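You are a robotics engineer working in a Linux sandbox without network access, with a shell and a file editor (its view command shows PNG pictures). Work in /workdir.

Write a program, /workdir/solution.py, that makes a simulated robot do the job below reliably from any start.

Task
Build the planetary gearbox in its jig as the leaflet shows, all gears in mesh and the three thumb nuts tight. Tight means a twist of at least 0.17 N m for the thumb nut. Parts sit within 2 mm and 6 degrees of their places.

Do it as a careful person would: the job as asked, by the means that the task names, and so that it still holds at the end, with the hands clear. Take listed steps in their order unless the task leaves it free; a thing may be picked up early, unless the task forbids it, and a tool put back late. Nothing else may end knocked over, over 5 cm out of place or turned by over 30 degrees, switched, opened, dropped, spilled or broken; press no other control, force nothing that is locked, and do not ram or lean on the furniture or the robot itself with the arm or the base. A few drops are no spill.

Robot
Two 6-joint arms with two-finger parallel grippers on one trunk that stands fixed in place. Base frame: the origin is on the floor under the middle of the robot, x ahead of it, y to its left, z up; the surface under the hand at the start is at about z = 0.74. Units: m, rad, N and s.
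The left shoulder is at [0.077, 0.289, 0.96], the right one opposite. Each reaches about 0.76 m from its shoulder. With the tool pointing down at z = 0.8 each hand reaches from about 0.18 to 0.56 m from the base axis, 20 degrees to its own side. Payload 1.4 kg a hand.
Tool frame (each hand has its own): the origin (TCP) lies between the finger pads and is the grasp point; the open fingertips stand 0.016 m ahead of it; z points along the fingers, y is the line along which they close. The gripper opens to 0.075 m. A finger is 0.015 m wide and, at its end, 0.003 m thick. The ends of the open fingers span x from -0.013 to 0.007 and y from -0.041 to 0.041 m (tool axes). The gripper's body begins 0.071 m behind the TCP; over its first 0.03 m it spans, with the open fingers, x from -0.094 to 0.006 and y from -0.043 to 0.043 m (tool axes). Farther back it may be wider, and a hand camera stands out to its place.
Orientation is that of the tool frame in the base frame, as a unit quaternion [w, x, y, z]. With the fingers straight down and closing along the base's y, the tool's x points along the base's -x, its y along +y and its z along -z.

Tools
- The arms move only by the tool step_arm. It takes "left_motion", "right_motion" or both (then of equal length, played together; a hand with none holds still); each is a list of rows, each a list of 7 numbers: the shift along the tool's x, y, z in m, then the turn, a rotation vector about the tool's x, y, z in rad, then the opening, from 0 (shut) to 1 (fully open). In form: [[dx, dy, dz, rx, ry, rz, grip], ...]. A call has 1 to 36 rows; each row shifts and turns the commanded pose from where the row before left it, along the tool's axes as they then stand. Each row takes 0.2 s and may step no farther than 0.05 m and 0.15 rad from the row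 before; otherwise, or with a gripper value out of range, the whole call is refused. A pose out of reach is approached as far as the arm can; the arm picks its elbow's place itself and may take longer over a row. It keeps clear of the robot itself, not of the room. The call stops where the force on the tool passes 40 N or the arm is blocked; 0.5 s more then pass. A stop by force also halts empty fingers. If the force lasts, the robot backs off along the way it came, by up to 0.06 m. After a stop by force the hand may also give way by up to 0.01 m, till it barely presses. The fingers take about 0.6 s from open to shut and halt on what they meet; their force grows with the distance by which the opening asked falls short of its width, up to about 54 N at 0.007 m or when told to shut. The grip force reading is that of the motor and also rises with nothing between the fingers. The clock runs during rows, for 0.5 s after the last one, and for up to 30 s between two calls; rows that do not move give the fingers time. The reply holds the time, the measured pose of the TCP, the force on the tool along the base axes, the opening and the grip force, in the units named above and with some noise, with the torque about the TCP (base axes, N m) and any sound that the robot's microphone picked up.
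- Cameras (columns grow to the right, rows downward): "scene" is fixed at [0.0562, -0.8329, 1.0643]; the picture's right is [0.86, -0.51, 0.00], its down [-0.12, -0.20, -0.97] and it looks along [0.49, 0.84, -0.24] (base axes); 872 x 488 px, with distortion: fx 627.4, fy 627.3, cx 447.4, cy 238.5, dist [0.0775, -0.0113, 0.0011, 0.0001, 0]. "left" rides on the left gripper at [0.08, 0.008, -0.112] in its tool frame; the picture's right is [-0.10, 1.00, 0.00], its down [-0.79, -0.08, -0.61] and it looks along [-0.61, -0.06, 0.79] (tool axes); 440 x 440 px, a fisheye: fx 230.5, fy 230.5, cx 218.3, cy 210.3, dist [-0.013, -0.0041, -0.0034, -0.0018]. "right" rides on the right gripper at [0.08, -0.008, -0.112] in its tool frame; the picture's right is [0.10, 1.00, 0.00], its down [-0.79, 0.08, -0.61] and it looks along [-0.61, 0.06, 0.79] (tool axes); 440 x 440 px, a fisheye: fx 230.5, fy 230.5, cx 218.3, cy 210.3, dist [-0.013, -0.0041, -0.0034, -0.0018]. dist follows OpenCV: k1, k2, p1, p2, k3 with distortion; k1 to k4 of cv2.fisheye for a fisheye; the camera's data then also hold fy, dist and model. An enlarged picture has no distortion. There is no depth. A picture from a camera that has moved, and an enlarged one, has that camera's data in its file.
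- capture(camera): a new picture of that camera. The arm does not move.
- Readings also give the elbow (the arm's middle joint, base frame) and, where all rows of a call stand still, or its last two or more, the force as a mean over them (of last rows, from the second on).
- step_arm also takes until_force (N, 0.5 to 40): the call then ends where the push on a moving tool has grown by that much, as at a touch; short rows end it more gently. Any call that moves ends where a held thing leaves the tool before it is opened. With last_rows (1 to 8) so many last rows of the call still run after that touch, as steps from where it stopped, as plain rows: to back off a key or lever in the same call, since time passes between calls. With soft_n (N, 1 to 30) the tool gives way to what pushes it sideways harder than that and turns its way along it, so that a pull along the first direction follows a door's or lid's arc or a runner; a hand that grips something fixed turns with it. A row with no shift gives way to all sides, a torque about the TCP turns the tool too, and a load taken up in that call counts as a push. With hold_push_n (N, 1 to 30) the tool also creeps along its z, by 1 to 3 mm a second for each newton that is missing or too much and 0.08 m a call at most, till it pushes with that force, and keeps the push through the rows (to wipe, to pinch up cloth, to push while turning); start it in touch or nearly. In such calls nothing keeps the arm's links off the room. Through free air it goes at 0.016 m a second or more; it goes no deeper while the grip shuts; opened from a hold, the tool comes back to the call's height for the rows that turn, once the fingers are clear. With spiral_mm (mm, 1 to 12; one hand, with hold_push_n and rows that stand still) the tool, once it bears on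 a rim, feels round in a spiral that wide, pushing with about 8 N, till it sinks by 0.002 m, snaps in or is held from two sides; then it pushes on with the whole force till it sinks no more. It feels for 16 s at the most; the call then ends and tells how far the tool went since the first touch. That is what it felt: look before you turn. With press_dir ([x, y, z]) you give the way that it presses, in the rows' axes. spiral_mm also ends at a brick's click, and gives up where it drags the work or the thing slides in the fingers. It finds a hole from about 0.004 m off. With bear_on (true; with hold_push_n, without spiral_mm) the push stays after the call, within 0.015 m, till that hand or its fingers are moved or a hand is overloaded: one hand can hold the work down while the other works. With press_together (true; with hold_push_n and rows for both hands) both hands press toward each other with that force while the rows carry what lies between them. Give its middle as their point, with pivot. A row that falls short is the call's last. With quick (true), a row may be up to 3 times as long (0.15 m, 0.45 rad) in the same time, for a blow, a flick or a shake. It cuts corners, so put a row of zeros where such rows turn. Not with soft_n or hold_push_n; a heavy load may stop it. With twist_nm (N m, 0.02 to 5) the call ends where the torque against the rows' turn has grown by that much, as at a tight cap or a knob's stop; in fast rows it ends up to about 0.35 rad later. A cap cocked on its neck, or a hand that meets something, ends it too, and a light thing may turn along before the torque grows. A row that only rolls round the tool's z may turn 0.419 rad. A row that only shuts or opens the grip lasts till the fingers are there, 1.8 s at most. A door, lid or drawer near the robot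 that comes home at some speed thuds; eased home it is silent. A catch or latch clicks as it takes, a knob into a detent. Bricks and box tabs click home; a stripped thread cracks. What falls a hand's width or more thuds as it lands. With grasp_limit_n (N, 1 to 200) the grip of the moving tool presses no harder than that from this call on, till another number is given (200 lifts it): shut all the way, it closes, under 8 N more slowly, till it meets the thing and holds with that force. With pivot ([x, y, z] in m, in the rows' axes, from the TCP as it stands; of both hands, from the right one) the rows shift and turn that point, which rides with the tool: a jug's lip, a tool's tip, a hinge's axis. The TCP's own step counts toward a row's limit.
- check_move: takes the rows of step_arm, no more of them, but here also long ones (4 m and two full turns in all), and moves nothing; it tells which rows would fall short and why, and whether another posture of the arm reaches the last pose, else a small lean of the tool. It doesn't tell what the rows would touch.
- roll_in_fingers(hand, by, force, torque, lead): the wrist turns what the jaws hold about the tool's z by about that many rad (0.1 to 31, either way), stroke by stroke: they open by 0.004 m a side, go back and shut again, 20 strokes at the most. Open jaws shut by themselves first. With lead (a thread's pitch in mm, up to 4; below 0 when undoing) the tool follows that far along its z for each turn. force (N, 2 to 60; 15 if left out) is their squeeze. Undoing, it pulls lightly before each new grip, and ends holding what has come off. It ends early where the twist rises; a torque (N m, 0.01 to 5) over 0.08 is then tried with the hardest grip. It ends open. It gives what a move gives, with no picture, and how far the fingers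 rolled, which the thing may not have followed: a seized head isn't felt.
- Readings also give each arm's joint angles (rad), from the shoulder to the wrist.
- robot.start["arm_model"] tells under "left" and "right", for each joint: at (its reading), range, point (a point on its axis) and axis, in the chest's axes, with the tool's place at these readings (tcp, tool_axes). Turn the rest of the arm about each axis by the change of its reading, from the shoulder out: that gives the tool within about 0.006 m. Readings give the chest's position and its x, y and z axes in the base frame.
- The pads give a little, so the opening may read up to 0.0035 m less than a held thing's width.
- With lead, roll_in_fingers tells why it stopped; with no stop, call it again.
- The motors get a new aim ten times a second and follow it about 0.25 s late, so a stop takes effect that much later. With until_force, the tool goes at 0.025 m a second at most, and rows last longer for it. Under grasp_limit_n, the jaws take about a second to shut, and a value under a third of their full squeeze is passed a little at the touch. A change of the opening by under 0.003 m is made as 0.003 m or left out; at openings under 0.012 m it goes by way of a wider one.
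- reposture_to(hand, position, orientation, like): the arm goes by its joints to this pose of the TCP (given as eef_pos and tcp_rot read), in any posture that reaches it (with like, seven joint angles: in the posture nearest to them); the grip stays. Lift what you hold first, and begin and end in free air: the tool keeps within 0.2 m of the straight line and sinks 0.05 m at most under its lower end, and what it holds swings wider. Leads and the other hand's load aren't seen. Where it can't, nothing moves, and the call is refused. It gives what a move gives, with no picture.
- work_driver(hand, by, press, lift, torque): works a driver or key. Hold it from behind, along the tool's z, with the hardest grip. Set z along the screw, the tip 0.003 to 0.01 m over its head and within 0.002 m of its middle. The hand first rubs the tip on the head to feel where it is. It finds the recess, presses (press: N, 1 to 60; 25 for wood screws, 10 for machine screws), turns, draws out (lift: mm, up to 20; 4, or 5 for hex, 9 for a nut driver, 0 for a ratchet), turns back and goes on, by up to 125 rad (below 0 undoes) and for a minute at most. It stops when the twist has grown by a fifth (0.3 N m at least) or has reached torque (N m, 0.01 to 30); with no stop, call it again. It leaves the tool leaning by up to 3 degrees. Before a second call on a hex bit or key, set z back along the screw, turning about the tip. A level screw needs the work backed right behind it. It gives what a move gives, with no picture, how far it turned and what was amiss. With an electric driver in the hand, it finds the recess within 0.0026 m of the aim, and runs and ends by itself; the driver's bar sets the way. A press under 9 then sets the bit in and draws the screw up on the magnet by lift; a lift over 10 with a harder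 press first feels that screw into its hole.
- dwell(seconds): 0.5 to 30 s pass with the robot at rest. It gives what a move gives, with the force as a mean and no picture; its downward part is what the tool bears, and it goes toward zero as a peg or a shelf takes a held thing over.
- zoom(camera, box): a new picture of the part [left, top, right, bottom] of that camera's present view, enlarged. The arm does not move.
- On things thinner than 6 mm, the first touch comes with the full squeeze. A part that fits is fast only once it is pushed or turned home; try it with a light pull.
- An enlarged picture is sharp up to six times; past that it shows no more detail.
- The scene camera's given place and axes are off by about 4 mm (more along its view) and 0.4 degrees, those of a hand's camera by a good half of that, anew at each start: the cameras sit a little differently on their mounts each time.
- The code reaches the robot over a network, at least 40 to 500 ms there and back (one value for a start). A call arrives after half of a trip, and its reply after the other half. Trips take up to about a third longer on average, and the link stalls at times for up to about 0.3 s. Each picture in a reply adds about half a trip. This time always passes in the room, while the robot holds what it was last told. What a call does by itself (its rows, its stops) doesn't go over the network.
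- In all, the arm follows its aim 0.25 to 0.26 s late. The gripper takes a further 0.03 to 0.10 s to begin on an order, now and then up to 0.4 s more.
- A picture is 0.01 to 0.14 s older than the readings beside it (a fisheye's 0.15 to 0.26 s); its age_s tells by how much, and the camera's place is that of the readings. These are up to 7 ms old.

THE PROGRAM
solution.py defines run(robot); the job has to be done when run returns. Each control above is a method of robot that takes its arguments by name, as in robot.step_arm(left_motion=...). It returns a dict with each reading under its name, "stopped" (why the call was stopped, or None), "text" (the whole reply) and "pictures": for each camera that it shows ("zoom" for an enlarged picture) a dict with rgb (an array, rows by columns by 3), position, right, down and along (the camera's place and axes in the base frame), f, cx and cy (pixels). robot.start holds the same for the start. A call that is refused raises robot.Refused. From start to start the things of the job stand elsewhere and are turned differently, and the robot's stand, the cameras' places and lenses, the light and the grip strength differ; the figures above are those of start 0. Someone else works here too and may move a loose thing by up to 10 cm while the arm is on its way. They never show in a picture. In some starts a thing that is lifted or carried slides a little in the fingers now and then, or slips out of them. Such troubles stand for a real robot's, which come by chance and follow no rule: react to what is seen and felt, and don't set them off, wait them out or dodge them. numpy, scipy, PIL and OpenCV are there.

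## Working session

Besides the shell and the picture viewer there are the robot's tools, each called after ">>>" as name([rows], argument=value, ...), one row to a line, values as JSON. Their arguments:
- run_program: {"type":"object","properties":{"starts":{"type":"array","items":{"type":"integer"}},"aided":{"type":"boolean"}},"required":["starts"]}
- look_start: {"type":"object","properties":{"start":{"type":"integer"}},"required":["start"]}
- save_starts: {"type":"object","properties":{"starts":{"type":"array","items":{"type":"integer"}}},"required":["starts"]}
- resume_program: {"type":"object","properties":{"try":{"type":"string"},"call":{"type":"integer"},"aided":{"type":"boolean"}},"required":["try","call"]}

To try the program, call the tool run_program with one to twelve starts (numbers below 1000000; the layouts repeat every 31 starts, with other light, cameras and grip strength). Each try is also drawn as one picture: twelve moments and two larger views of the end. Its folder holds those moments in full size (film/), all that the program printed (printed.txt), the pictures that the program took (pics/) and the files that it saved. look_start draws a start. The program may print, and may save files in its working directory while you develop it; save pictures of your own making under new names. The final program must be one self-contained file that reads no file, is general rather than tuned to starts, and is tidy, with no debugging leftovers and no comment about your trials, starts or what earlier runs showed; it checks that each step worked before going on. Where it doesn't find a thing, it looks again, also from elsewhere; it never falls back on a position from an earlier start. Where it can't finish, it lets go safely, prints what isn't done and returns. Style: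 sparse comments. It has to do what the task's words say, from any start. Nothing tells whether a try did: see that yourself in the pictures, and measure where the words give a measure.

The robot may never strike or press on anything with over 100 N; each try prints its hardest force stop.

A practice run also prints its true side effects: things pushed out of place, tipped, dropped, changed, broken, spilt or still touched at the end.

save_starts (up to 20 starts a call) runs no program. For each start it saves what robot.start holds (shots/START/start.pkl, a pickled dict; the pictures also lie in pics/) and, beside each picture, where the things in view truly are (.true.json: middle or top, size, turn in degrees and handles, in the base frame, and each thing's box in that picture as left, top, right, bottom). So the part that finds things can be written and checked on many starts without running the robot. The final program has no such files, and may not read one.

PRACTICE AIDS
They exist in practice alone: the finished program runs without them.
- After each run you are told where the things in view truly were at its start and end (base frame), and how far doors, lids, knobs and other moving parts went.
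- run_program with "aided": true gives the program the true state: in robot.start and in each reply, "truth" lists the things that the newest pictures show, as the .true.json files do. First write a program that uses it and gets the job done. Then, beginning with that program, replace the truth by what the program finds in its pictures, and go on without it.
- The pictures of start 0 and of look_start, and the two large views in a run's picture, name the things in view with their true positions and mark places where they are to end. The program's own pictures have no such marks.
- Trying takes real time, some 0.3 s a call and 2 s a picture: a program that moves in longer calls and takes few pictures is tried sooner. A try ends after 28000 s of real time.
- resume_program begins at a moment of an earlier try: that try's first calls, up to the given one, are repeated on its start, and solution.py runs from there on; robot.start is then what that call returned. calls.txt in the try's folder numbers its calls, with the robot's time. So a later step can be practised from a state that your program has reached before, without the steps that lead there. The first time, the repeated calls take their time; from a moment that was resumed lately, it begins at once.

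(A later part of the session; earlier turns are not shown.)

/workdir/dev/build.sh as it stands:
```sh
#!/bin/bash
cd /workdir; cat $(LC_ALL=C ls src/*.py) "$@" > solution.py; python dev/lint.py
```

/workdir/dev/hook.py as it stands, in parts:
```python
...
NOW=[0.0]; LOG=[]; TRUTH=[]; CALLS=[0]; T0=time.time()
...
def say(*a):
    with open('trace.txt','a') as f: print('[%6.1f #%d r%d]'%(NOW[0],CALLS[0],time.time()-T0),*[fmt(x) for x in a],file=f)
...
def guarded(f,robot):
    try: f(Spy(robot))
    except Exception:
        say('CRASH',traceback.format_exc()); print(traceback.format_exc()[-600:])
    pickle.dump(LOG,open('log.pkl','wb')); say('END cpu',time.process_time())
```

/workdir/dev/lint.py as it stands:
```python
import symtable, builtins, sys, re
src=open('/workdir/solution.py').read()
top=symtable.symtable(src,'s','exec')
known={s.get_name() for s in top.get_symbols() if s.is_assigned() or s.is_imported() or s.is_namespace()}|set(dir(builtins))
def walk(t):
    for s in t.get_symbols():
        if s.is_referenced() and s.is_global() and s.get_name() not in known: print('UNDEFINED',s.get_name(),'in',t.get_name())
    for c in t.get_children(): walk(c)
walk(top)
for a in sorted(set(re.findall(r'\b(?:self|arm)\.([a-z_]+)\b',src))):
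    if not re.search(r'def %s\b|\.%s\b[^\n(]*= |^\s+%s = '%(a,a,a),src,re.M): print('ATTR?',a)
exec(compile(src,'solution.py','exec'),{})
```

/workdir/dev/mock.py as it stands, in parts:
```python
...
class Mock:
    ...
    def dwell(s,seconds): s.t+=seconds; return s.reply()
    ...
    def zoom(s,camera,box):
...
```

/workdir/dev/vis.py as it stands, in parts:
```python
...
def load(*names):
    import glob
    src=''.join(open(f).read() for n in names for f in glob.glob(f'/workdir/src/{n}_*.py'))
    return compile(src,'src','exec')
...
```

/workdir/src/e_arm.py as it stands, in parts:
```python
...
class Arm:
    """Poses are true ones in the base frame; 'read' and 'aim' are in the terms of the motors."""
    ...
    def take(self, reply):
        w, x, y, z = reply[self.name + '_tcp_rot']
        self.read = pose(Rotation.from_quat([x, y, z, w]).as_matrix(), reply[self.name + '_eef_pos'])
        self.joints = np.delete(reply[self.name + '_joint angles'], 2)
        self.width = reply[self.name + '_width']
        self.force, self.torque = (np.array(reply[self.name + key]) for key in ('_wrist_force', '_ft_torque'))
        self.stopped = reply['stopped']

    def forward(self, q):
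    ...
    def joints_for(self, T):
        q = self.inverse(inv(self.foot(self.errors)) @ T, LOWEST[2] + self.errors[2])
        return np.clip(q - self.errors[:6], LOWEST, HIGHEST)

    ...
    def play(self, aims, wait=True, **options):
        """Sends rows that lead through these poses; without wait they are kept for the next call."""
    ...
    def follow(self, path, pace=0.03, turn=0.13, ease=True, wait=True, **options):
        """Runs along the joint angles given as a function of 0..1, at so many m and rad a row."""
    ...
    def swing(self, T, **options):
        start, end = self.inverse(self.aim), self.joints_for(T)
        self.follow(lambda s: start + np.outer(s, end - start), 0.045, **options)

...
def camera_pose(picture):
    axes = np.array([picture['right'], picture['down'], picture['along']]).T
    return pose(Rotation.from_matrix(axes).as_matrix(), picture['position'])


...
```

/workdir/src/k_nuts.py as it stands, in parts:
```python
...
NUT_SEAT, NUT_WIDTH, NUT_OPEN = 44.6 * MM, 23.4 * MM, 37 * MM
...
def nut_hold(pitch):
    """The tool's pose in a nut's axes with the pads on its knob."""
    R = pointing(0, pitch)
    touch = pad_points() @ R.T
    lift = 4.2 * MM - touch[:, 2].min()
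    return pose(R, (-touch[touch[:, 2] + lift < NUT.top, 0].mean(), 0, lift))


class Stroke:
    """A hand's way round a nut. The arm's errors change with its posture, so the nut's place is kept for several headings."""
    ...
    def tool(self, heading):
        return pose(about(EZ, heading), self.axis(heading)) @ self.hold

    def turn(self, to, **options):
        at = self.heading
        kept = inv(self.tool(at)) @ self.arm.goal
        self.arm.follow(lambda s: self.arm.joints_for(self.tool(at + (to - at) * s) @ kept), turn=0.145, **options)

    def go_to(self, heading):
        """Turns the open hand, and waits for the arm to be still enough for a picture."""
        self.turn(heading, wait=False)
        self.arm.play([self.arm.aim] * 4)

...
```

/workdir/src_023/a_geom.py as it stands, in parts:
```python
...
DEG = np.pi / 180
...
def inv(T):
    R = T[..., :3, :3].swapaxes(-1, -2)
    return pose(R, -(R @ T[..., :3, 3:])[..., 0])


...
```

View /workdir/dev/a.png

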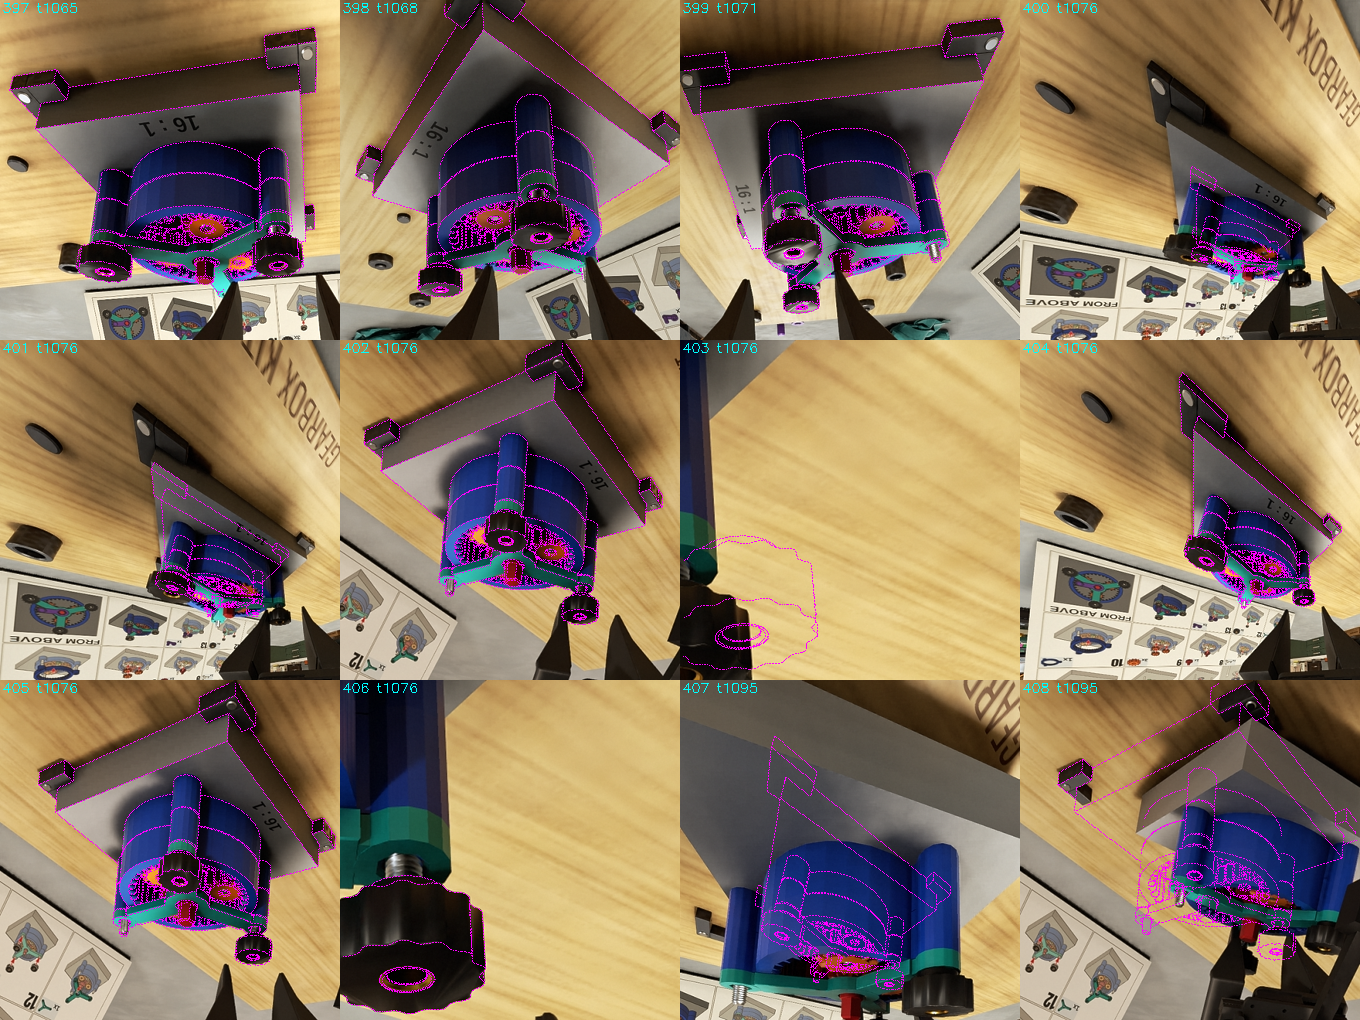

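```bash
cd /workdir; python - <<'E'
import pickle, numpy as np
np.set_printoptions(precision=1,suppress=True,linewidth=200)
for s,a,b in ((132,1515,1550),(153,1505,1541),(142,1870,1890),(152,1168,1186),(124,1340,1357)):
    L=pickle.load(open(f'runs/027_start{s}/log.pkl','rb')); print(s)
    for l in L:
        if a<l[0]<b:
            t,n,read,aim,F,M,w,j=l
            print('  %.1f'%t,n,read[:3,3]*1000,(read[:3,3]-aim[:3,3])*1000,F,'%.1f'%(w*1000),np.round(np.degrees(j),0))
E
cat > dev/exp12.py <<'E'
def main(robot):
    arm=Arm(robot,'left'); hold=nut_hold(35*DEG); arm.opening=NUT_OPEN
    def watch(tag):
        out=[(arm.read-arm.aim)[:3,3]*1e3]; t=[NOW[0]]
        for _ in range(5):
            p=robot.zoom(camera='left',box=[200,200,240,240])['pictures']['zoom']
            out.append((camera_pose(p)@inv(arm.given_mount)-arm.aim)[:3,3]*1e3)
        for _ in range(2):
            arm.take(robot.dwell(seconds=0.5)); out.append((arm.read-arm.aim)[:3,3]*1e3)
        say(tag,np.degrees(arm.joints),*out)
    for x in (0.553,0.561):
        s=Stroke(arm,hold,43*DEG,-89*DEG,np.array([x,0.05,0.876]))
        arm.swing(s.tool(-89*DEG))
        for mode in range(4):
            s.turn(-89*DEG)
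            if mode==0: s.go_to(43*DEG)
            if mode==1: s.turn(43*DEG)
            if mode==2: s.turn(20*DEG,wait=False,ease=False); arm.follow(lambda u: arm.joints_for(s.tool((20+23*u)*DEG)),turn=0.05)
            if mode==3:
                u=np.linspace(0,1,31)[1:]; u=u*u*(3-2*u); arm.play(arm.forward(arm.joints_for(s.tool((-89+132*u)*DEG))))
            watch('x %.3f mode %d'%(x,mode))
def run(robot): guarded(main,robot)
E
dev/build.sh dev/hook.py dev/exp12.py
```

```text
132
  1518.9 left [584.1   6.7 879.2] [ 1.3 -1.6  2.3] [-4.7  2.4 -0.5] 37.0 [ 35.  63.  37.  50. 123.  48.]
  1521.7 left [582.2  13.5 878.4] [-1.1  0.9 -3. ] [ 3.4 -2.9  0.3] 37.0 [ 31.  48.  70.  19. 103.  13.]
  1525.2 left [585.7  14.9 885. ] [0.6 0.3 2.5] [-3.8  1.2 -0.5] 37.0 [ 26.  47.  70.  18.  76. -17.]
  1528.7 left [588.1  16.  882. ] [0.9 0.6 0.3] [-5.2  1.9  0. ] 37.0 [ 22.  62.  39.  49.  54. -53.]
  1533.8 left [596.8  -6.1 889.7] [ 8.3 -7.9  9.4] [-3.1  0.4  1.9] 37.1 [ 36.  71.  21.  56. 123.  49.]
  1540.3 left [590.6   1.5 863.1] [-0.9 -1.5  2. ] [ 3.  -4.4  5.9] 37.0 [ 35.  69.  28.  53. 123.  48.]
  1541.4 left [592.9   1.1 867.9] [ 1.4 -1.9  6.8] [ 0.  -4.5  9.4] 37.0 [ 36.  69.  29.  52. 124.  48.]
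  1542.4 left [594.5   0.9 867.2] [ 3.  -2.1  6.1] [-4.3 -0.6  8. ] 37.0 [ 36.  69.  29.  52. 124.  48.]
  1543.5 left [595.6   0.8 866.3] [ 4.1 -2.2  5.2] [-6.9 -1.  10.1] 37.0 [ 35.  70.  28.  52. 124.  48.]
  1545.5 left [595.8   6.6 865.8] [4.3 3.6 4.7] [-0.9 -2.9 11.6] 0.0 [ 35.  69.  28.  52. 125.  48.]
  1548.0 left [582.    5.4 860.3] [ -5.6  -0.5 -29.5] [ 3.1 -1.8  0.3] 37.0 [ 35.  72.  23.  59. 122.  48.]
153
  1508.3 right [598.1 -86.7 864.3] [ 2.7  1.4 -0.2] [-5.7 -0.5  0.1] 36.5 [ 12.  68.  32.  60.  44. -61.]
  1511.0 right [592.1 -88.8 854.6] [-0.2 -0.9 -4.9] [-1.5 -0.6 -1.8] 36.5 [ 17.  45.  80.  12.  70. -19.]
  1514.0 right [590.  -87.5 860.7] [-0.2 -0.4  0.6] [-3.8 -1.8 -0.1] 36.5 [ 25.  43.  82.  10. 105.  12.]
  1517.0 right [590.1 -87.  865. ] [ 0.1 -0.2 -0.8] [-3.1 -2.8 -0.4] 36.5 [ 30.  61.  45.  51. 132.  52.]
  1522.0 right [596.  -86.5 863.1] [-3.7 -3.1 -5.7] [ 4.8  1.4 -0.6] 36.5 [ 13.  72.  24.  66.  45. -61.]
  1526.8 right [602.9 -89.5 844.5] [-0.4 -2.  -2.2] [-3.8 -0.7  0.9] 36.5 [ 12.  72.  28.  61.  45. -62.]
  1527.7 right [603.5 -88.4 845.6] [ 0.2 -0.9 -1.1] [-3.3 -0.8  0.7] 36.5 [ 12.  72.  27.  61.  45. -62.]
  1528.6 right [596.7 -89.4 838.1] [-6.6 -1.9 -8.6] [ 2.5  0.1 -2.6] 36.5 [ 12.  77.  19.  67.  44. -62.]
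  1529.5 right [607.9 -85.6 853.7] [4.6 1.9 7. ] [ 1.5  0.  -0.7] 36.5 [ 12.  73.  24.  62.  44. -62.]
  1530.7 right [603.7 -84.5 852.8] [0.4 3.  6.1] [1.7 0.4 1.6] 23.6 [ 12.  75.  21.  64.  43. -62.]
  1534.7 right [596.2 -82.4 846.6] [ 0.7 -2.3  5.7] [-6.3 -5.2  1. ] 23.9 [ 31.  65.  42.  50. 133.  52.]
  1540.0 right [602.8 -87.2 845.4] [-0.5  0.3 -1.3] [ 4.2  1.3 -1.5] 36.9 [ 12.  76.  21.  65.  44. -62.]
142
  1870.6 left [536.6   9.3 873.3] [ 2.3 -1.4  0.7] [-4.1  2.4 -0.6] 36.9 [ 37.  64.  34.  67. 121.  66.]
  1873.6 left [534.8  14.1 872.7] [ 0.3  0.3 -2.9] [ 2.5 -2.4  0.5] 36.9 [ 33.  44.  72.  29. 102.  21.]
  1877.3 left [537.2  17.6 878.5] [1.9 0.6 1.2] [-3.6  1.8  0.2] 36.9 [ 28.  44.  72.  28.  75. -19.]
  1880.9 left [538.4  19.2 877.6] [1.8 0.6 0.3] [-5.   1.5  0.1] 36.9 [ 24.  61.  38.  65.  56. -65.]
  1886.5 left [542.2   8.7 874.7] [ 1.3  0.4 -1.3] [-2.7  2.4  0. ] 36.9 [ 36.  68.  25.  71. 121.  66.]
152
  1169.3 left [ 387.3  130.7 1018.5] [ 2.2 -3.   2.1] [ 1.2 -0.4  1.4] 32.2 [ 18.  -5. 109.  37.  63. -27.]
  1172.3 right [596.5 -86.8 866.8] [-0.8  0.3  1.4] [-3.1 -1.4  0.2] 37.0 [ 13.  66.  34.  59.  45. -63.]
  1174.9 right [591.9 -86.  861.1] [-1.7  0.2 -2. ] [2.2 1.1 0. ] 37.0 [ 18.  43.  82.  10.  71. -19.]
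  1177.8 right [593.3 -86.4 866.2] [0.  0.3 1.8] [-1.9 -0.6  0.9] 37.0 [ 26.  43.  81.  10. 107.  14.]
  1180.7 right [592.3 -86.4 871.9] [-0.9  1.2  2.6] [-1.  -0.3  1. ] 37.0 [ 31.  64.  37.  57. 134.  57.]
  1185.5 right [600.3 -76.8 871.1] [-1.6 -0.3  0.2] [3.1 0.5 0.6] 37.0 [ 14.  72.  22.  65.  45. -61.]
124
  1343.0 right [536.1 -29.3 876.5] [-0.9  0.2 -0.7] [ 3.1  1.4 -0.7] 37.3 [ 26.  42.  75.  27.  73. -22.]
  1346.4 right [536.5 -24.  880.5] [1.7 1.5 4. ] [-1.9 -1.   1.1] 37.3 [ 32.  42.  76.  26. 102.  21.]
  1349.8 right [537.6 -20.4 878.1] [1.8 2.4 3.9] [-4.4 -3.  -0.7] 37.3 [ 36.  62.  36.  67. 122.  71.]
  1355.4 right [546.5 -27.7 879.2] [1.4 0.  1.8] [-3.8 -2.  -0.7] 37.3 [ 23.  66.  28.  71.  55. -71.]
ATTR? told
```

>>> run_program(starts=[150], aided=true)

```text
start 150: the program ran to its end; ended at 106 s after 74 calls; force stops 3, the hardest at 40 N; side effects: none; picture: runs/028_start150/film.png
truly, at the start (base frame, m): output bearing middle [0.562, 0.208, 0.758], turned 18.0 degrees; output carrier middle [0.668, -0.129, 0.774], turned -78.0 degrees; middle carrier middle [0.58, -0.177, 0.77], turned -110.0 degrees; middle sun gear middle [0.471, 0.02, 0.768], turned -110.0 degrees; input sun gear middle [0.495, -0.162, 0.77], turned -99.0 degrees; planet gear middle [0.511, 0.206, 0.76], turned 20.0 degrees; planet gear middle [0.488, -0.033, 0.76], turned 18.0 degrees; planet gear middle [0.515, 0.368, 0.76], turned -89.0 degrees; planet gear middle [0.446, 0.322, 0.753], turned 112.0 degrees; planet gear middle [0.512, 0.157, 0.76], turned -169.0 degrees; planet gear middle [0.444, 0.076, 0.753], turned -51.0 degrees; ring gear middle [0.673, 0.337, 0.764], turned 170.0 degrees; ring gear middle [0.662, 0.195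, 0.764], turned -106.0 degrees; gearbox spider middle [0.663, -0.258, 0.767], turned -82.0 degrees; hand crank middle [0.538, -0.35, 0.754], turned 173.0 degrees; thumb nut middle [0.5, -0.105, 0.761], turned 125.0 degrees
truly, at the end (base frame, m): output bearing middle [0.562, 0.208, 0.758], turned 18.0 degrees; output carrier middle [0.668, -0.129, 0.774], turned -78.0 degrees; middle carrier middle [0.58, -0.177, 0.77], turned -110.0 degrees; middle sun gear middle [0.471, 0.02, 0.768], turned -110.0 degrees; input sun gear middle [0.495, -0.162, 0.77], turned -99.0 degrees; planet gear middle [0.511, 0.206, 0.76], turned 20.0 degrees; planet gear middle [0.488, -0.033, 0.76], turned 18.0 degrees; planet gear middle [0.515, 0.368, 0.76], turned -89.0 degrees; planet gear middle [0.446, 0.322, 0.753], turned 112.0 degrees; planet gear middle [0.512, 0.157, 0.76], turned -169.0 degrees; planet gear middle [0.444, 0.076, 0.753], turned -51.0 degrees; ring gear middle [0.673, 0.337, 0.764], turned 170.0 degrees; ring gear middle [0.663, 0.195, 0.764], turned -106.0 degrees; gearbox spider middle [0.663, -0.258, 0.767], turned -82.0 degrees; hand crank middle [0.538, -0.35, 0.754], turned 173.0 degrees; thumb nut middle [0.5, -0.105, 0.761], turned 125.0 degrees
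```

```bash
cd /workdir; cut -c1-250 runs/028_start150/trace.txt | grep -v "TEXT"; sed -n 4,14p runs/028_start150/calls.txt
```

```text
[   5.7 #2 r8] STOP stopped in row 4 (left hand): the force on the tool passed its limit at 40 N (the readings are from after the stop); the commanded
[  13.7 #10 r16] x 0.553 mode 0 [33.0 64.9 28.3 76.8 125.8 72.2] [3.8 -1.2 5.5] [3.1 -0.5 6.1] [3.0 -0.5 6.0] [3.1 -0.5 6.0] [3.8 -1.2 7.3] [3.8 -1.2 7.4] [4.5 -1.8 6.9] [4.6 -1.8 6.9]
[  25.7 #19 r32] x 0.553 mode 1 [33.2 66.9 24.6 75.2 125.8 72.4] [11.5 -6.2 9.7] [13.3 -7.5 11.2] [17.0 -9.6 12.0] [16.4 -9.4 8.9] [16.4 -9.4 8.9] [16.5 -9.5 9.0] [17.8 -10.4 9.3] [17.8 -10.4 9.2]
[  39.3 #28 r47] x 0.553 mode 2 [33.4 65.6 24.9 74.9 124.2 73.0] [18.7 -10.9 8.3] [17.9 -10.6 8.8] [17.9 -10.6 8.9] [17.9 -10.6 8.8] [17.8 -10.2 8.1] [15.8 -8.9 4.2] [16.8 -9.8 4.1] [16.8 -9.8 4.1]
[  53.5 #37 r60] x 0.553 mode 3 [33.3 64.3 27.5 76.7 124.0 72.9] [4.5 -0.8 0.1] [3.7 -0.3 0.6] [3.9 -0.5 0.7] [4.6 -0.7 1.9] [4.6 -0.7 1.9] [4.6 -0.7 2.0] [5.7 -1.7 1.7] [5.7 -1.7 1.8]
[  56.5 #38 r62] STOP stopped in row 13 (left hand): the force on the tool passed its limit at 40 N (the readings are from after the stop); the commande
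[  58.3 #39 r64] STOP stopped in row 5 (left hand): the force on the tool passed its limit at 40 N (the readings are from after the stop); the commanded
[  65.2 #47 r72] x 0.561 mode 0 [29.5 68.4 28.1 75.5 101.3 72.0] [9.9 -6.0 4.6] [9.6 -5.2 4.6] [9.6 -5.2 4.6] [9.6 -5.2 4.6] [9.6 -5.2 4.7] [9.5 -5.2 4.7] [9.9 -6.0 4.6] [9.8 -6.0 4.6]
[  77.2 #56 r84] x 0.561 mode 1 [32.1 69.6 28.5 75.6 101.7 74.8] [3.5 -2.7 5.5] [2.7 -2.1 5.5] [3.8 -2.8 6.2] [4.0 -2.9 6.4] [4.0 -3.0 6.4] [4.0 -3.0 6.4] [4.6 -3.1 6.6] [4.6 -3.1 6.6]
[  92.1 #65 r97] x 0.561 mode 2 [32.8 62.4 31.0 76.0 123.5 72.7] [-2.0 1.5 3.5] [-2.7 2.2 3.8] [-2.7 2.2 3.8] [-2.8 2.2 3.8] [-2.8 2.2 3.8] [-2.8 2.2 3.8] [-2.1 1.5 3.5] [-2.1 1.5 3.5]
[ 106.3 #74 r110] x 0.561 mode 3 [33.0 63.1 29.5 76.8 123.7 72.6] [-1.9 0.8 4.0] [-2.7 1.5 4.4] [-2.7 1.5 4.4] [-2.7 1.5 4.4] [-2.6 1.5 4.4] [-2.6 1.5 4.5] [-1.9 0.8 4.1] [-1.8 0.7 4.2]
[ 106.3 #74 r110] END cpu 1.13
4 10.6 s zoom
5 10.8 s zoom
6 11.0 s zoom
7 11.2 s zoom
8 11.4 s zoom
9 12.6 s dwell
10 13.7 s dwell
11 18.1 s step_arm
12 22.5 s step_arm
13 22.7 s zoom
14 22.9 s zoom
```

```bash
cd /workdir; ls; ls src dev; wc -l src/*.py; cat dev/build.sh
```

```text
dev
mock
pics
runs
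shots
solution.py
src
src_016
src_019
src_022
src_023
start0
dev:
a.png
a2.png
a3.png
b.png
base0.py
build.sh
cal0.pkl
calib.py
creep.py
data.py
e1.py
ed.py
exp1.py
exp10.py
exp11.py
exp12.py
exp2.py
exp3.py
exp4.py
exp5.py
exp6.py
exp7.py
exp8.py
exp9.py
feas.py
hook.py
jigposes.pkl
lint.py
mock.py
models.py
mont.py
multi.py
o1.txt
o2.txt
poses_2.pkl
poses_3.pkl
show.py
t1.py
t10.py
t11.py
t12.py
t13.py
t14.py
t15.py
t16.py
t17.py
t18.py
t19.py
t2.py
t20.py
t21.py
t22.py
t23.py
t24.py
t25.py
t26.py
t27.py
t28.py
t29.py
t3.py
t30.py
t31.py
t32.py
t33.py
t34.py
t35.py
t36.py
t37.py
t38.py
t39.py
t4.py
t40.py
t41.py
t42.py
t43.py
t44.py
t5.py
t6.py
t7.py
t8.py
t9.py
tf.sh
tn.sh
tq.sh
tr.sh
truth.py
vis.py
why.py
why2.py

src:
a_geom.py
b_mesh.py
c_parts.py
d_view.py
dd_find.py
e_arm.py
f_space.py
g_bench.py
h_scout.py
i_handle.py
j_build.py
k_nuts.py
   113 src/a_geom.py
    96 src/b_mesh.py
   163 src/c_parts.py
   230 src/d_view.py
   128 src/dd_find.py
   248 src/e_arm.py
   104 src/f_space.py
   221 src/g_bench.py
   110 src/h_scout.py
   206 src/i_handle.py
   309 src/j_build.py
   180 src/k_nuts.py
  2108 total
#!/bin/bash
cd /workdir; cat $(LC_ALL=C ls src/*.py) "$@" > solution.py; python dev/lint.py
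```

```bash
cd /workdir; cat src/k_nuts.py
```

```text
# ---------------------------------------------------------------- the thumb nuts

NUT_SEAT, NUT_WIDTH, NUT_OPEN = 44.6 * MM, 23.4 * MM, 37 * MM
THREAD = 1 * MM / (2 * np.pi)
TWIST_STOP = 0.22      # N m: ends a fast stroke
TIGHT = 0.33           # N m as read, of which up to 0.1 is the joints' friction


def nut_hold(pitch):
    """The tool's pose in a nut's axes with the pads on its knob."""
    R = pointing(0, pitch)
    touch = pad_points() @ R.T
    lift = 4.2 * MM - touch[:, 2].min()
    return pose(R, (-touch[touch[:, 2] + lift < NUT.top, 0].mean(), 0, lift))


class Stroke:
    """A hand's way round a nut. The arm's errors change with its posture, so the nut's place is kept for several headings."""

    def __init__(self, arm, hold, first, last, place):
        self.arm, self.hold, self.first, self.last, self.middle = arm, hold, first, last, (first + last) / 2
        self.marks, self.places = np.linspace(last, first, 4), np.tile(place, (4, 1))

    @property
    def heading(self):
        return self.middle + wrap(yaw_of(self.arm.goal @ inv(self.hold)) - self.middle)

    def axis(self, heading):
        return np.transpose([np.interp(heading, self.marks, values) for values in self.places.T])

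    def tool(self, heading):
        return pose(about(EZ, heading), self.axis(heading)) @ self.hold

    def turn(self, to, **options):
        at = self.heading
        kept = inv(self.tool(at)) @ self.arm.goal
        self.arm.follow(lambda s: self.arm.joints_for(self.tool(at + (to - at) * s) @ kept), turn=0.145, **options)

    def go_to(self, heading):
        """Turns the open hand, and waits for the arm to be still enough for a picture."""
        self.turn(heading, wait=False)
        self.arm.play([self.arm.aim] * 4)

    def tighten(self):
        """Turns the gripped nut in small steps until it is tight; False if it turns freely or the room runs out."""
        arm, twists = self.arm, []
        while len(twists) < 24 and self.heading > self.last + 2.5 * DEG:
            self.turn(self.heading - 2.5 * DEG, ease=False)
            twists.append((arm.torque + np.cross(arm.pose[:3, 3] - self.axis(self.heading), arm.force))[2])
            if min(twists[-2:]) > TIGHT - 0.04 and np.mean(twists[-2:]) > TIGHT and len(twists) > 1:
                return True
            if len(twists) > 5 and np.mean(twists[-3:]) < 0.11:
                break
        return False

    def let_go(self):
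        self.arm.grip(NUT_OPEN, wait=False)
        self.arm.line(raised(self.arm.goal, 0.03), 0.012)


class Fitter(Builder):
    def __init__(self, robot):
        super().__init__(robot)
        self.due, self.strokes = [], 0

    def best_stroke(self, nut):
        """The arm and grasp that turn a nut farthest at a time."""
        relief, options = self.relief(nut), []
        seated = pose(p=apply(self.jig, np.r_[nut.T[:2, 3], NUT_SEAT]))
        for arm, pitch in itertools.product(self.arms, np.arange(7, 57, 7) * DEG):
            headings = np.arctan2(*(seated[:3, 3] - arm.shoulder)[1::-1]) + np.arange(-104, 105, 4) * DEG
            Ts = seated @ spin(headings) @ nut_hold(pitch)
            ok = (arm.slack(Ts) > 0.12) & (arm.slack(raised(Ts, 0.04)) > 0.04) & [self.leaves_room(arm, T) for T in Ts]
            ok[ok] = relief.hand_clearance(Ts[ok], NUT_OPEN + 4 * MM) > 1 * MM
            for low, high in np.flatnonzero(np.diff(np.r_[0, ok, 0])).reshape(-1, 2):
                first, last = headings[high - 1], headings[low]
                options.append((first - last - 1.5 * pitch + 0.2 * (arm is self.busy), arm, nut_hold(pitch), first, last))
        if not options:
            raise Trouble('a thumb nut is out of reach')
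        return Stroke(*max(options, key=lambda o: o[0])[1:], (self.jig @ nut.T)[:3, 3])

    def gauge(self, arm, nut):
        """Sees how high a nut stands on its stud."""
        side = self.observe(arm)
        views = [arm.look(apply(self.jig, nut.middle), 0.022)] + [side] * bool(side)
        covers = [self.hidden(view, arm, [nut], base=True) for view in views]
        starts = [raised(self.jig @ nut.T, h * MM) @ spin(a * DEG) for h in (0.7, -0.7) for a in (0, 9, 17)]
        best = max((fit(views, nut.mesh, T, leeway(0.4, 1, 10, 1.5), (9, 5, 3), covers) for T in starts), key=lambda f: f.score)
        if best.score > 0.35:
            nut.T[2, 3] = np.clip((inv(self.jig) @ best.T)[2, 3], NUT_SEAT - 0.5 * MM, STUD_TOP - 3 * MM)
        return best.score > 0.35

    def grip_nut(self, stroke, nut, heading):
        """Closes the fingers on a nut on its stud, and tells how high it stands over its seat."""
        arm = stroke.arm
        seen, height = any(self.gauge(arm, nut) for _ in range(3)), nut.T[2, 3] - NUT_SEAT
        if not (seen or self.locate(arm)):
            stroke.let_go()
            raise Trouble('the gearbox does not show in its jig')
        stroke.places += (self.jig @ nut.T)[:3, 3] - stroke.axis(heading)
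        arm.line(stroke.tool(heading), 0.008, ease=False, until_force=15)
        arm.settle(stroke.tool(heading), 0.8 * MM, 1.2 * MM)
        arm.grip(0, SQUEEZE)
        if abs(arm.width - NUT_WIDTH) > 3 * MM:
            stroke.let_go()
            if height > 4.5 * MM and not seen:
                self.due = []
                self.lose(nut, stroke.axis(heading))
            raise Trouble('a thumb nut cannot be gripped')
        return height

    def screw(self, nut):
        """Runs a nut down stroke by stroke and tightens it."""
        stroke, down = self.best_stroke(nut), nut.T[2, 3] < NUT_SEAT + 1 * MM
        arm, start = stroke.arm, min(stroke.first, stroke.middle + 30 * DEG) if down else stroke.first
        arm.opening = NUT_OPEN
        self.travel(arm, raised(stroke.tool(start), 0.018))
        for k in () if down else (2, 1, 0, 3):
            stroke.go_to(stroke.marks[k])
            self.locate(arm)
            stroke.places[k] = (self.jig @ nut.T)[:3, 3]
        while self.strokes < 130:
            self.strokes += 1
            height = self.grip_nut(stroke, nut, start)
            if down and height < 2 * MM and stroke.tighten():
                return stroke.let_go()
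            arm.press((4 if height > 5 * MM else 1.5) * MM)
            stroke.turn(stroke.last, ease=False, twist_nm=TWIST_STOP)
            nut.T[2, 3] -= 0.8 * THREAD * (start - stroke.heading)
            down = bool(arm.stopped) and height < 2.5 * MM
            start = min(stroke.first, max(stroke.heading, stroke.middle) + 30 * DEG) if down else stroke.first
            arm.grip(NUT_OPEN, wait=False)
            arm.line(stroke.tool(stroke.heading), ease=False, wait=False)
            stroke.go_to(start)
        stroke.let_go()
        raise Defeat('a thumb nut does not get tight')

    def attempt(self, step, limit):
        """A nut's step is done once the nut is tight; after the last one, the others are tried again."""
        if not self.due:
            if not super().attempt(step, limit):
                return False
            nuts = [p for p in self.built if p.kind is NUT] if step.kind is NUT else []
            self.due = nuts[::-1] if len(nuts) == KIT[NUT] else nuts[-1:]
        while self.due:
            self.screw(self.due[0])
            self.due.pop(0)
        return True


# ---------------------------------------------------------------- the job

def stand_back(fitter):
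    """Puts down whatever is held and takes both hands away."""
    for arm in sorted(fitter.arms, key=lambda arm: arm is not fitter.busy):
        for _ in range(3):
            try:
                if arm.load:
                    fitter.set_down(arm)
                fitter.park(arm, arm.home)
            except Trouble as trouble:
                print('While standing back: %s.' % trouble)


def run(robot):
    fitter, left = Fitter(robot), list(STEPS)
    try:
        for arm in fitter.arms:
            if not any(fitter.learn_arm(arm) for _ in range(3)):
                raise Defeat('the %s camera does not show the jig and the fingers well enough' % arm.name)
        fitter.survey(KIT)
        while left:
            fitter.put_in(left[0])
            left.pop(0)
        print('The gearbox is built and its thumb nuts are tight.')
    except (Trouble, Defeat) as trouble:
        print('Stopped: %s. Not done: %s.' % (trouble, ', '.join(step.kind.name for step in left)))
    stand_back(fitter)
```

```bash
cd /workdir; cat src/e_arm.py
```

```text
# ---------------------------------------------------------------- arms

UPPER_ARM, FOREARM, ELBOW_BEND, WRIST = 0.264, 0.2523, 0.2403, 0.0739
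HAND = np.array([0.044, 0, 0.1663])
LOWEST = np.array([-2.583, -1.536, 0.38, -1.536, 0.035, -2.059])
HIGHEST = np.array([3.019, 2.059, 2.85, 1.536, 3.107, 2.059])
# Expected size of an arm's errors: joint zeros, the place and turn of its foot, the turn of its camera.
ERRORS = np.r_[np.array([1.5, 1.5, 1.5, 3, 3, 3]) * DEG, leeway(2.5, 0.5, 0.1), np.full(3, 0.3 * DEG)]


class Arm:
    """Poses are true ones in the base frame; 'read' and 'aim' are in the terms of the motors."""

    def __init__(self, robot, name):
        self.robot, self.name, self.side = robot, name, 1 if name == 'right' else -1
        self.shoulder = np.array(robot.start['chest position']) + (0.06, -0.3 * self.side, 0)
        self.home = pose(pointing(0, 0), (0.27, -0.44 * self.side, 1.0))
        self.errors, self.sightings, self.shots = np.zeros(len(ERRORS)), [], []
        self.take(robot.start)
        self.aim, self.opening, self.pending = self.read, self.width, []
        self.lens = robot.start['pictures'][name]
        self.given_mount = self.seat = inv(self.read) @ camera_pose(self.lens)
        self.load, self.in_hand = None, None

    def take(self, reply):
        w, x, y, z = reply[self.name + '_tcp_rot']
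        self.read = pose(Rotation.from_quat([x, y, z, w]).as_matrix(), reply[self.name + '_eef_pos'])
        self.joints = np.delete(reply[self.name + '_joint angles'], 2)
        self.width = reply[self.name + '_width']
        self.force, self.torque = (np.array(reply[self.name + key]) for key in ('_wrist_force', '_ft_torque'))
        self.stopped = reply['stopped']

    def forward(self, q):
        q = np.moveaxis(q, -1, 0)
        lower, pitch = q[1] + q[2] - ELBOW_BEND, q[1] + q[2] + q[3]
        out = 0.02 + UPPER_ARM * np.sin(q[1]) + FOREARM * np.sin(lower) + WRIST * np.sin(pitch)
        up = UPPER_ARM * np.cos(q[1]) + FOREARM * np.cos(lower) + WRIST * np.cos(pitch)
        wrist = np.concatenate([polar(out, self.side * q[0]), up[..., None]], -1)
        R = (about(EZ, self.side * q[0]) @ about(EY, pitch) @ about(EX, self.side * (q[4] - np.pi / 2))
             @ about(EZ, self.side * q[5]))
        return pose(R, self.shoulder + wrist + R @ HAND)

    def inverse(self, T, straightest=0.0):
        wrist = T[..., :3, 3] - T[..., :3, :3] @ HAND - self.shoulder
        heading = np.arctan2(wrist[..., 1], wrist[..., 0])
        M = about(EZ, -heading) @ T[..., :3, :3]
        pitch = np.arctan2(M[..., 0, 2], M[..., 2, 2]) % (2 * np.pi)
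        out, up = norm(wrist[..., :2]) - 0.02 - WRIST * np.sin(pitch), wrist[..., 2] - WRIST * np.cos(pitch)
        fold = np.arccos(np.clip((out ** 2 + up ** 2 - UPPER_ARM ** 2 - FOREARM ** 2) / (2 * UPPER_ARM * FOREARM), -1, 1))
        fold = np.maximum(fold, straightest - ELBOW_BEND)
        lean = np.arctan2(out, up) - np.arctan2(FOREARM * np.sin(fold), UPPER_ARM + FOREARM * np.cos(fold))
        return np.stack([self.side * heading, lean, fold + ELBOW_BEND, pitch - lean - fold - ELBOW_BEND,
                         np.pi / 2 - self.side * np.arcsin(np.clip(M[..., 1, 2], -1, 1)),
                         self.side * np.arctan2(M[..., 1, 0], M[..., 1, 1])], -1)

    def foot(self, errors):
        return moved(pose(p=self.shoulder), errors[6:12]) @ pose(p=-self.shoulder)

    def true_pose(self, q, errors=None):
        errors = self.errors if errors is None else errors
        return self.foot(errors) @ self.forward(q + errors[:6])

    def joints_for(self, T):
        q = self.inverse(inv(self.foot(self.errors)) @ T, LOWEST[2] + self.errors[2])
        return np.clip(q - self.errors[:6], LOWEST, HIGHEST)

    def slack(self, T):
        """How far the joints stay from their limits at these poses; zero is out of reach."""
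        q = self.joints_for(T)
        return np.minimum(q - LOWEST, HIGHEST - q).min(-1)

    @property
    def pose(self):
        return self.true_pose(self.joints) @ inv(self.forward(self.joints)) @ self.read

    @property
    def mount(self):
        return pose(rot(self.errors[12:])) @ self.seat

    # motion

    def play(self, aims, wait=True, **options):
        """Sends rows that lead through these poses; without wait they are kept for the next call."""
        for aim in aims:
            self.pending.append((self.aim, aim, self.opening))
            self.aim = aim
        while wait and self.pending:
            starts, ends, openings = map(np.array, zip(*self.pending[:36]))
            del self.pending[:36]
            steps = inv(starts) @ ends
            rows = np.c_[steps[:, :3, 3], rotvec(steps[:, :3, :3]), np.clip(openings / SPAN, 0, 1)]
            try:
                self.take(self.robot.step_arm(**{self.name + '_motion': rows.tolist()}, **options))
            except self.robot.Refused as refusal:
                self.aim, self.pending = starts[0], []
                raise Trouble('a move was refused: %s' % refusal)
            if self.stopped:
                way = np.concatenate([moved(starts, between(starts, ends) * s) for s in np.linspace(0, 1, 11)])
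                self.aim, self.pending = way[np.argmin(norm(between(way, self.read) / leeway(10, 5, 5)))], []
                self.resync(norm(between(self.aim, self.read) / leeway(3, 2, 2)) > 1)

    def resync(self, share):
        """Takes the command to be nearer to the reading, so that the next move makes up for the difference."""
        self.aim = moved(self.aim, between(self.aim, self.read) * share)

    def follow(self, path, pace=0.03, turn=0.13, ease=True, wait=True, **options):
        """Runs along the joint angles given as a function of 0..1, at so many m and rad a row."""
        dense = self.forward(path(np.linspace(0, 1, 41)))
        steps = between(dense[:-1], dense[1:])
        lead = between(dense[0], self.aim)
        need = max(norm(steps[:, :3]).max() * 40 / pace, norm(steps[:, 3:]).max() * 40 / turn)
        need += max(norm(lead[:3]) / pace, norm(lead[3:]) / turn)
        speed = np.r_[0.5, np.ones(int(need)), 0.5, [0.15, 0] * wait] if ease else np.ones(int(need) + 1)
        s = np.cumsum(speed) / speed.sum()
        self.play(moved(self.forward(path(s)), np.outer(1 - s, lead)), wait, **options)

    @property
    def goal(self):
        return self.true_pose(self.inverse(self.aim))

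    def line(self, T, pace=0.02, **options):
        start = self.goal
        self.follow(lambda s: self.joints_for(moved(start, np.outer(s, between(start, T)))), pace, **options)

    def swing(self, T, **options):
        start, end = self.inverse(self.aim), self.joints_for(T)
        self.follow(lambda s: start + np.outer(s, end - start), 0.045, **options)

    def press(self, depth):
        self.line(shift(*pressing(self.goal) * depth) @ self.goal, ease=False, wait=False)

    def orbit(self, centre, angle, **options):
        """Turns the tool about the upright through a point."""
        start = shift(*-centre) @ self.goal
        self.follow(lambda s: self.joints_for(shift(*centre) @ spin(angle * s) @ start), **options)

    def settle(self, T, within, rise, tries=3):
        """Corrects for the soft joints until the tool is at T."""
        for _ in range(tries):
            off = between(T, self.pose)
            if norm(off[:2]) < within and abs(off[2]) < rise and norm(off[3:]) < 1 * DEG:
                return
            self.resync(0.6)
            self.line(T, ease=False)

    def approach(self, T):
        """Comes down by stages to just over T, so that the joints' friction acts as it will on the way on."""
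        for height in (5 * MM, 2.5 * MM):
            self.line(raised(T, height), 0.004, ease=False)
            self.resync(0.6)
        self.line(raised(T, 1.5 * MM), ease=False)
        self.settle(raised(T, 1.5 * MM), 0.5 * MM, 1.2 * MM)

    def lower(self, T, push=7):
        """Goes down to T unless something is in the way, and tells how far above it the tool ends."""
        deeper = 0.0
        for _ in range(3):
            self.line(raised(T, -deeper), 0.005, ease=False, until_force=push)
            height = self.pose[2, 3] - T[2, 3]
            if self.stopped or height < 1 * MM or self.force[2] > push:
                break
            deeper += min(height, 3 * MM)
        return height

    def grip(self, opening, squeeze=None, wait=True):
        self.opening = opening
        self.play([self.aim], wait, **({'grasp_limit_n': squeeze} if squeeze else {}))

    # pictures

    def look(self, point, radius):
        X = apply(inv(self.pose @ self.mount), np.asarray(point))
        angle = np.arctan2(norm(X[:2]), X[2])
        spot = (self.lens['cx'], self.lens['cy']) + unit(X[:2]) * self.lens['f'] * angle
        size = np.array(self.lens['rgb'].shape[1::-1])
        half = int(np.clip(self.lens['f'] * np.arctan(radius / norm(X)), size[0] / 12, size[0] * 0.36))
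        spot = np.clip(np.round(spot), half, size - half)
        picture = self.robot.zoom(camera=self.name, box=[int(v) for v in (*(spot - half), *(spot + half))])['pictures']['zoom']
        tool = self.pose @ inv(self.read) @ self.read_at(picture)
        view = View(picture['rgb'], picture['f'], picture['cx'], picture['cy'], tool @ self.mount)
        view.tool = tool
        view.hand = self.outline(view, tool)
        return view

    def read_at(self, picture):
        """The tool's reading at a picture: its camera's place, less what that is always off from the readings."""
        read = camera_pose(picture) @ inv(self.given_mount)
        self.shots.append(np.c_[read[:3, :3], np.eye(3), (read - self.read)[:3, 3]])
        rows = np.vstack(self.shots)
        return shift(*-rows[-3:, :6] @ np.linalg.lstsq(rows[:, :6], rows[:, 6], rcond=0.01)[0]) @ read

    def outline(self, view, T):
        """The depth of this hand in a view, drawn a little large."""
        hand = view.cover([(mesh, T) for mesh in (Mesh(finger_solids(self.width)), PALM, CAMERA_POD)])
        return cv2.erode(depth_of(hand), np.ones((7, 7)))

    def find_fingers(self, view):
        """Corrects the camera's place on the hand by the picture of the fingers."""
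        fingers, free = Mesh(finger_solids(self.width)), leeway(3, 0.05, 0.05)
        cover = depth_of(view.cover([(PALM, view.tool)]))
        starts = slides(view, fingers, view.tool, edge_maps(view, 2), 30, 2, cover)
        best = max((fit([view], fingers, T, free, (12, 8, 5, 3), [cover]) for _, T in starts), key=lambda f: f.score)
        if best.score > 0.4:
            self.seat = pose(p=-(inv(view.tool) @ best.T)[:3, 3]) @ self.seat
        return best.score > 0.4


def pressing(T):
    """The way to aim for a push straight down: a leaning tool gives way outward."""
    return -EZ - 0.9 * T[:3, 2] * (1, 1, 0)


def camera_pose(picture):
    axes = np.array([picture['right'], picture['down'], picture['along']]).T
    return pose(Rotation.from_matrix(axes).as_matrix(), picture['position'])


def calibrate(arms, jig):
    """Finds the arms' errors and the jig's place from all sightings of the jig."""
    n = len(ERRORS)

    def jig_at(x):
        return pose(about(EZ, x[-1]), (x[-3], x[-2], PLATE))

    def misses(x):
        rows = [x[:-3] / np.tile(ERRORS, len(arms))]
        for k, arm in enumerate(arms):
            if arm.sightings:
                errors = x[k * n:k * n + n]
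                joints, seen = map(np.array, zip(*arm.sightings))
                found = arm.true_pose(joints, errors) @ pose(rot(errors[12:])) @ arm.seat @ seen
                miss = between(found, jig_at(x)) / leeway(0.7, 0.2, 0.2)
                rows.append((miss / (1 + (miss ** 2).mean(1, keepdims=True) / 9) ** 0.25).ravel())
        return np.concatenate(rows)

    x = np.concatenate([arm.errors for arm in arms] + [jig[:2, 3], [yaw_of(jig)]])
    for _ in range(8):
        now = misses(x)
        slopes = np.array([(misses(x + d) - now) / 1e-6 for d in np.eye(len(x)) * 1e-6]).T
        step = np.linalg.lstsq(slopes, -now, rcond=None)[0]
        x += step
        if np.abs(step).max() < 2e-4:
            break
    for k, arm in enumerate(arms):
        arm.errors = x[k * n:k * n + n]
    return jig_at(x)
```

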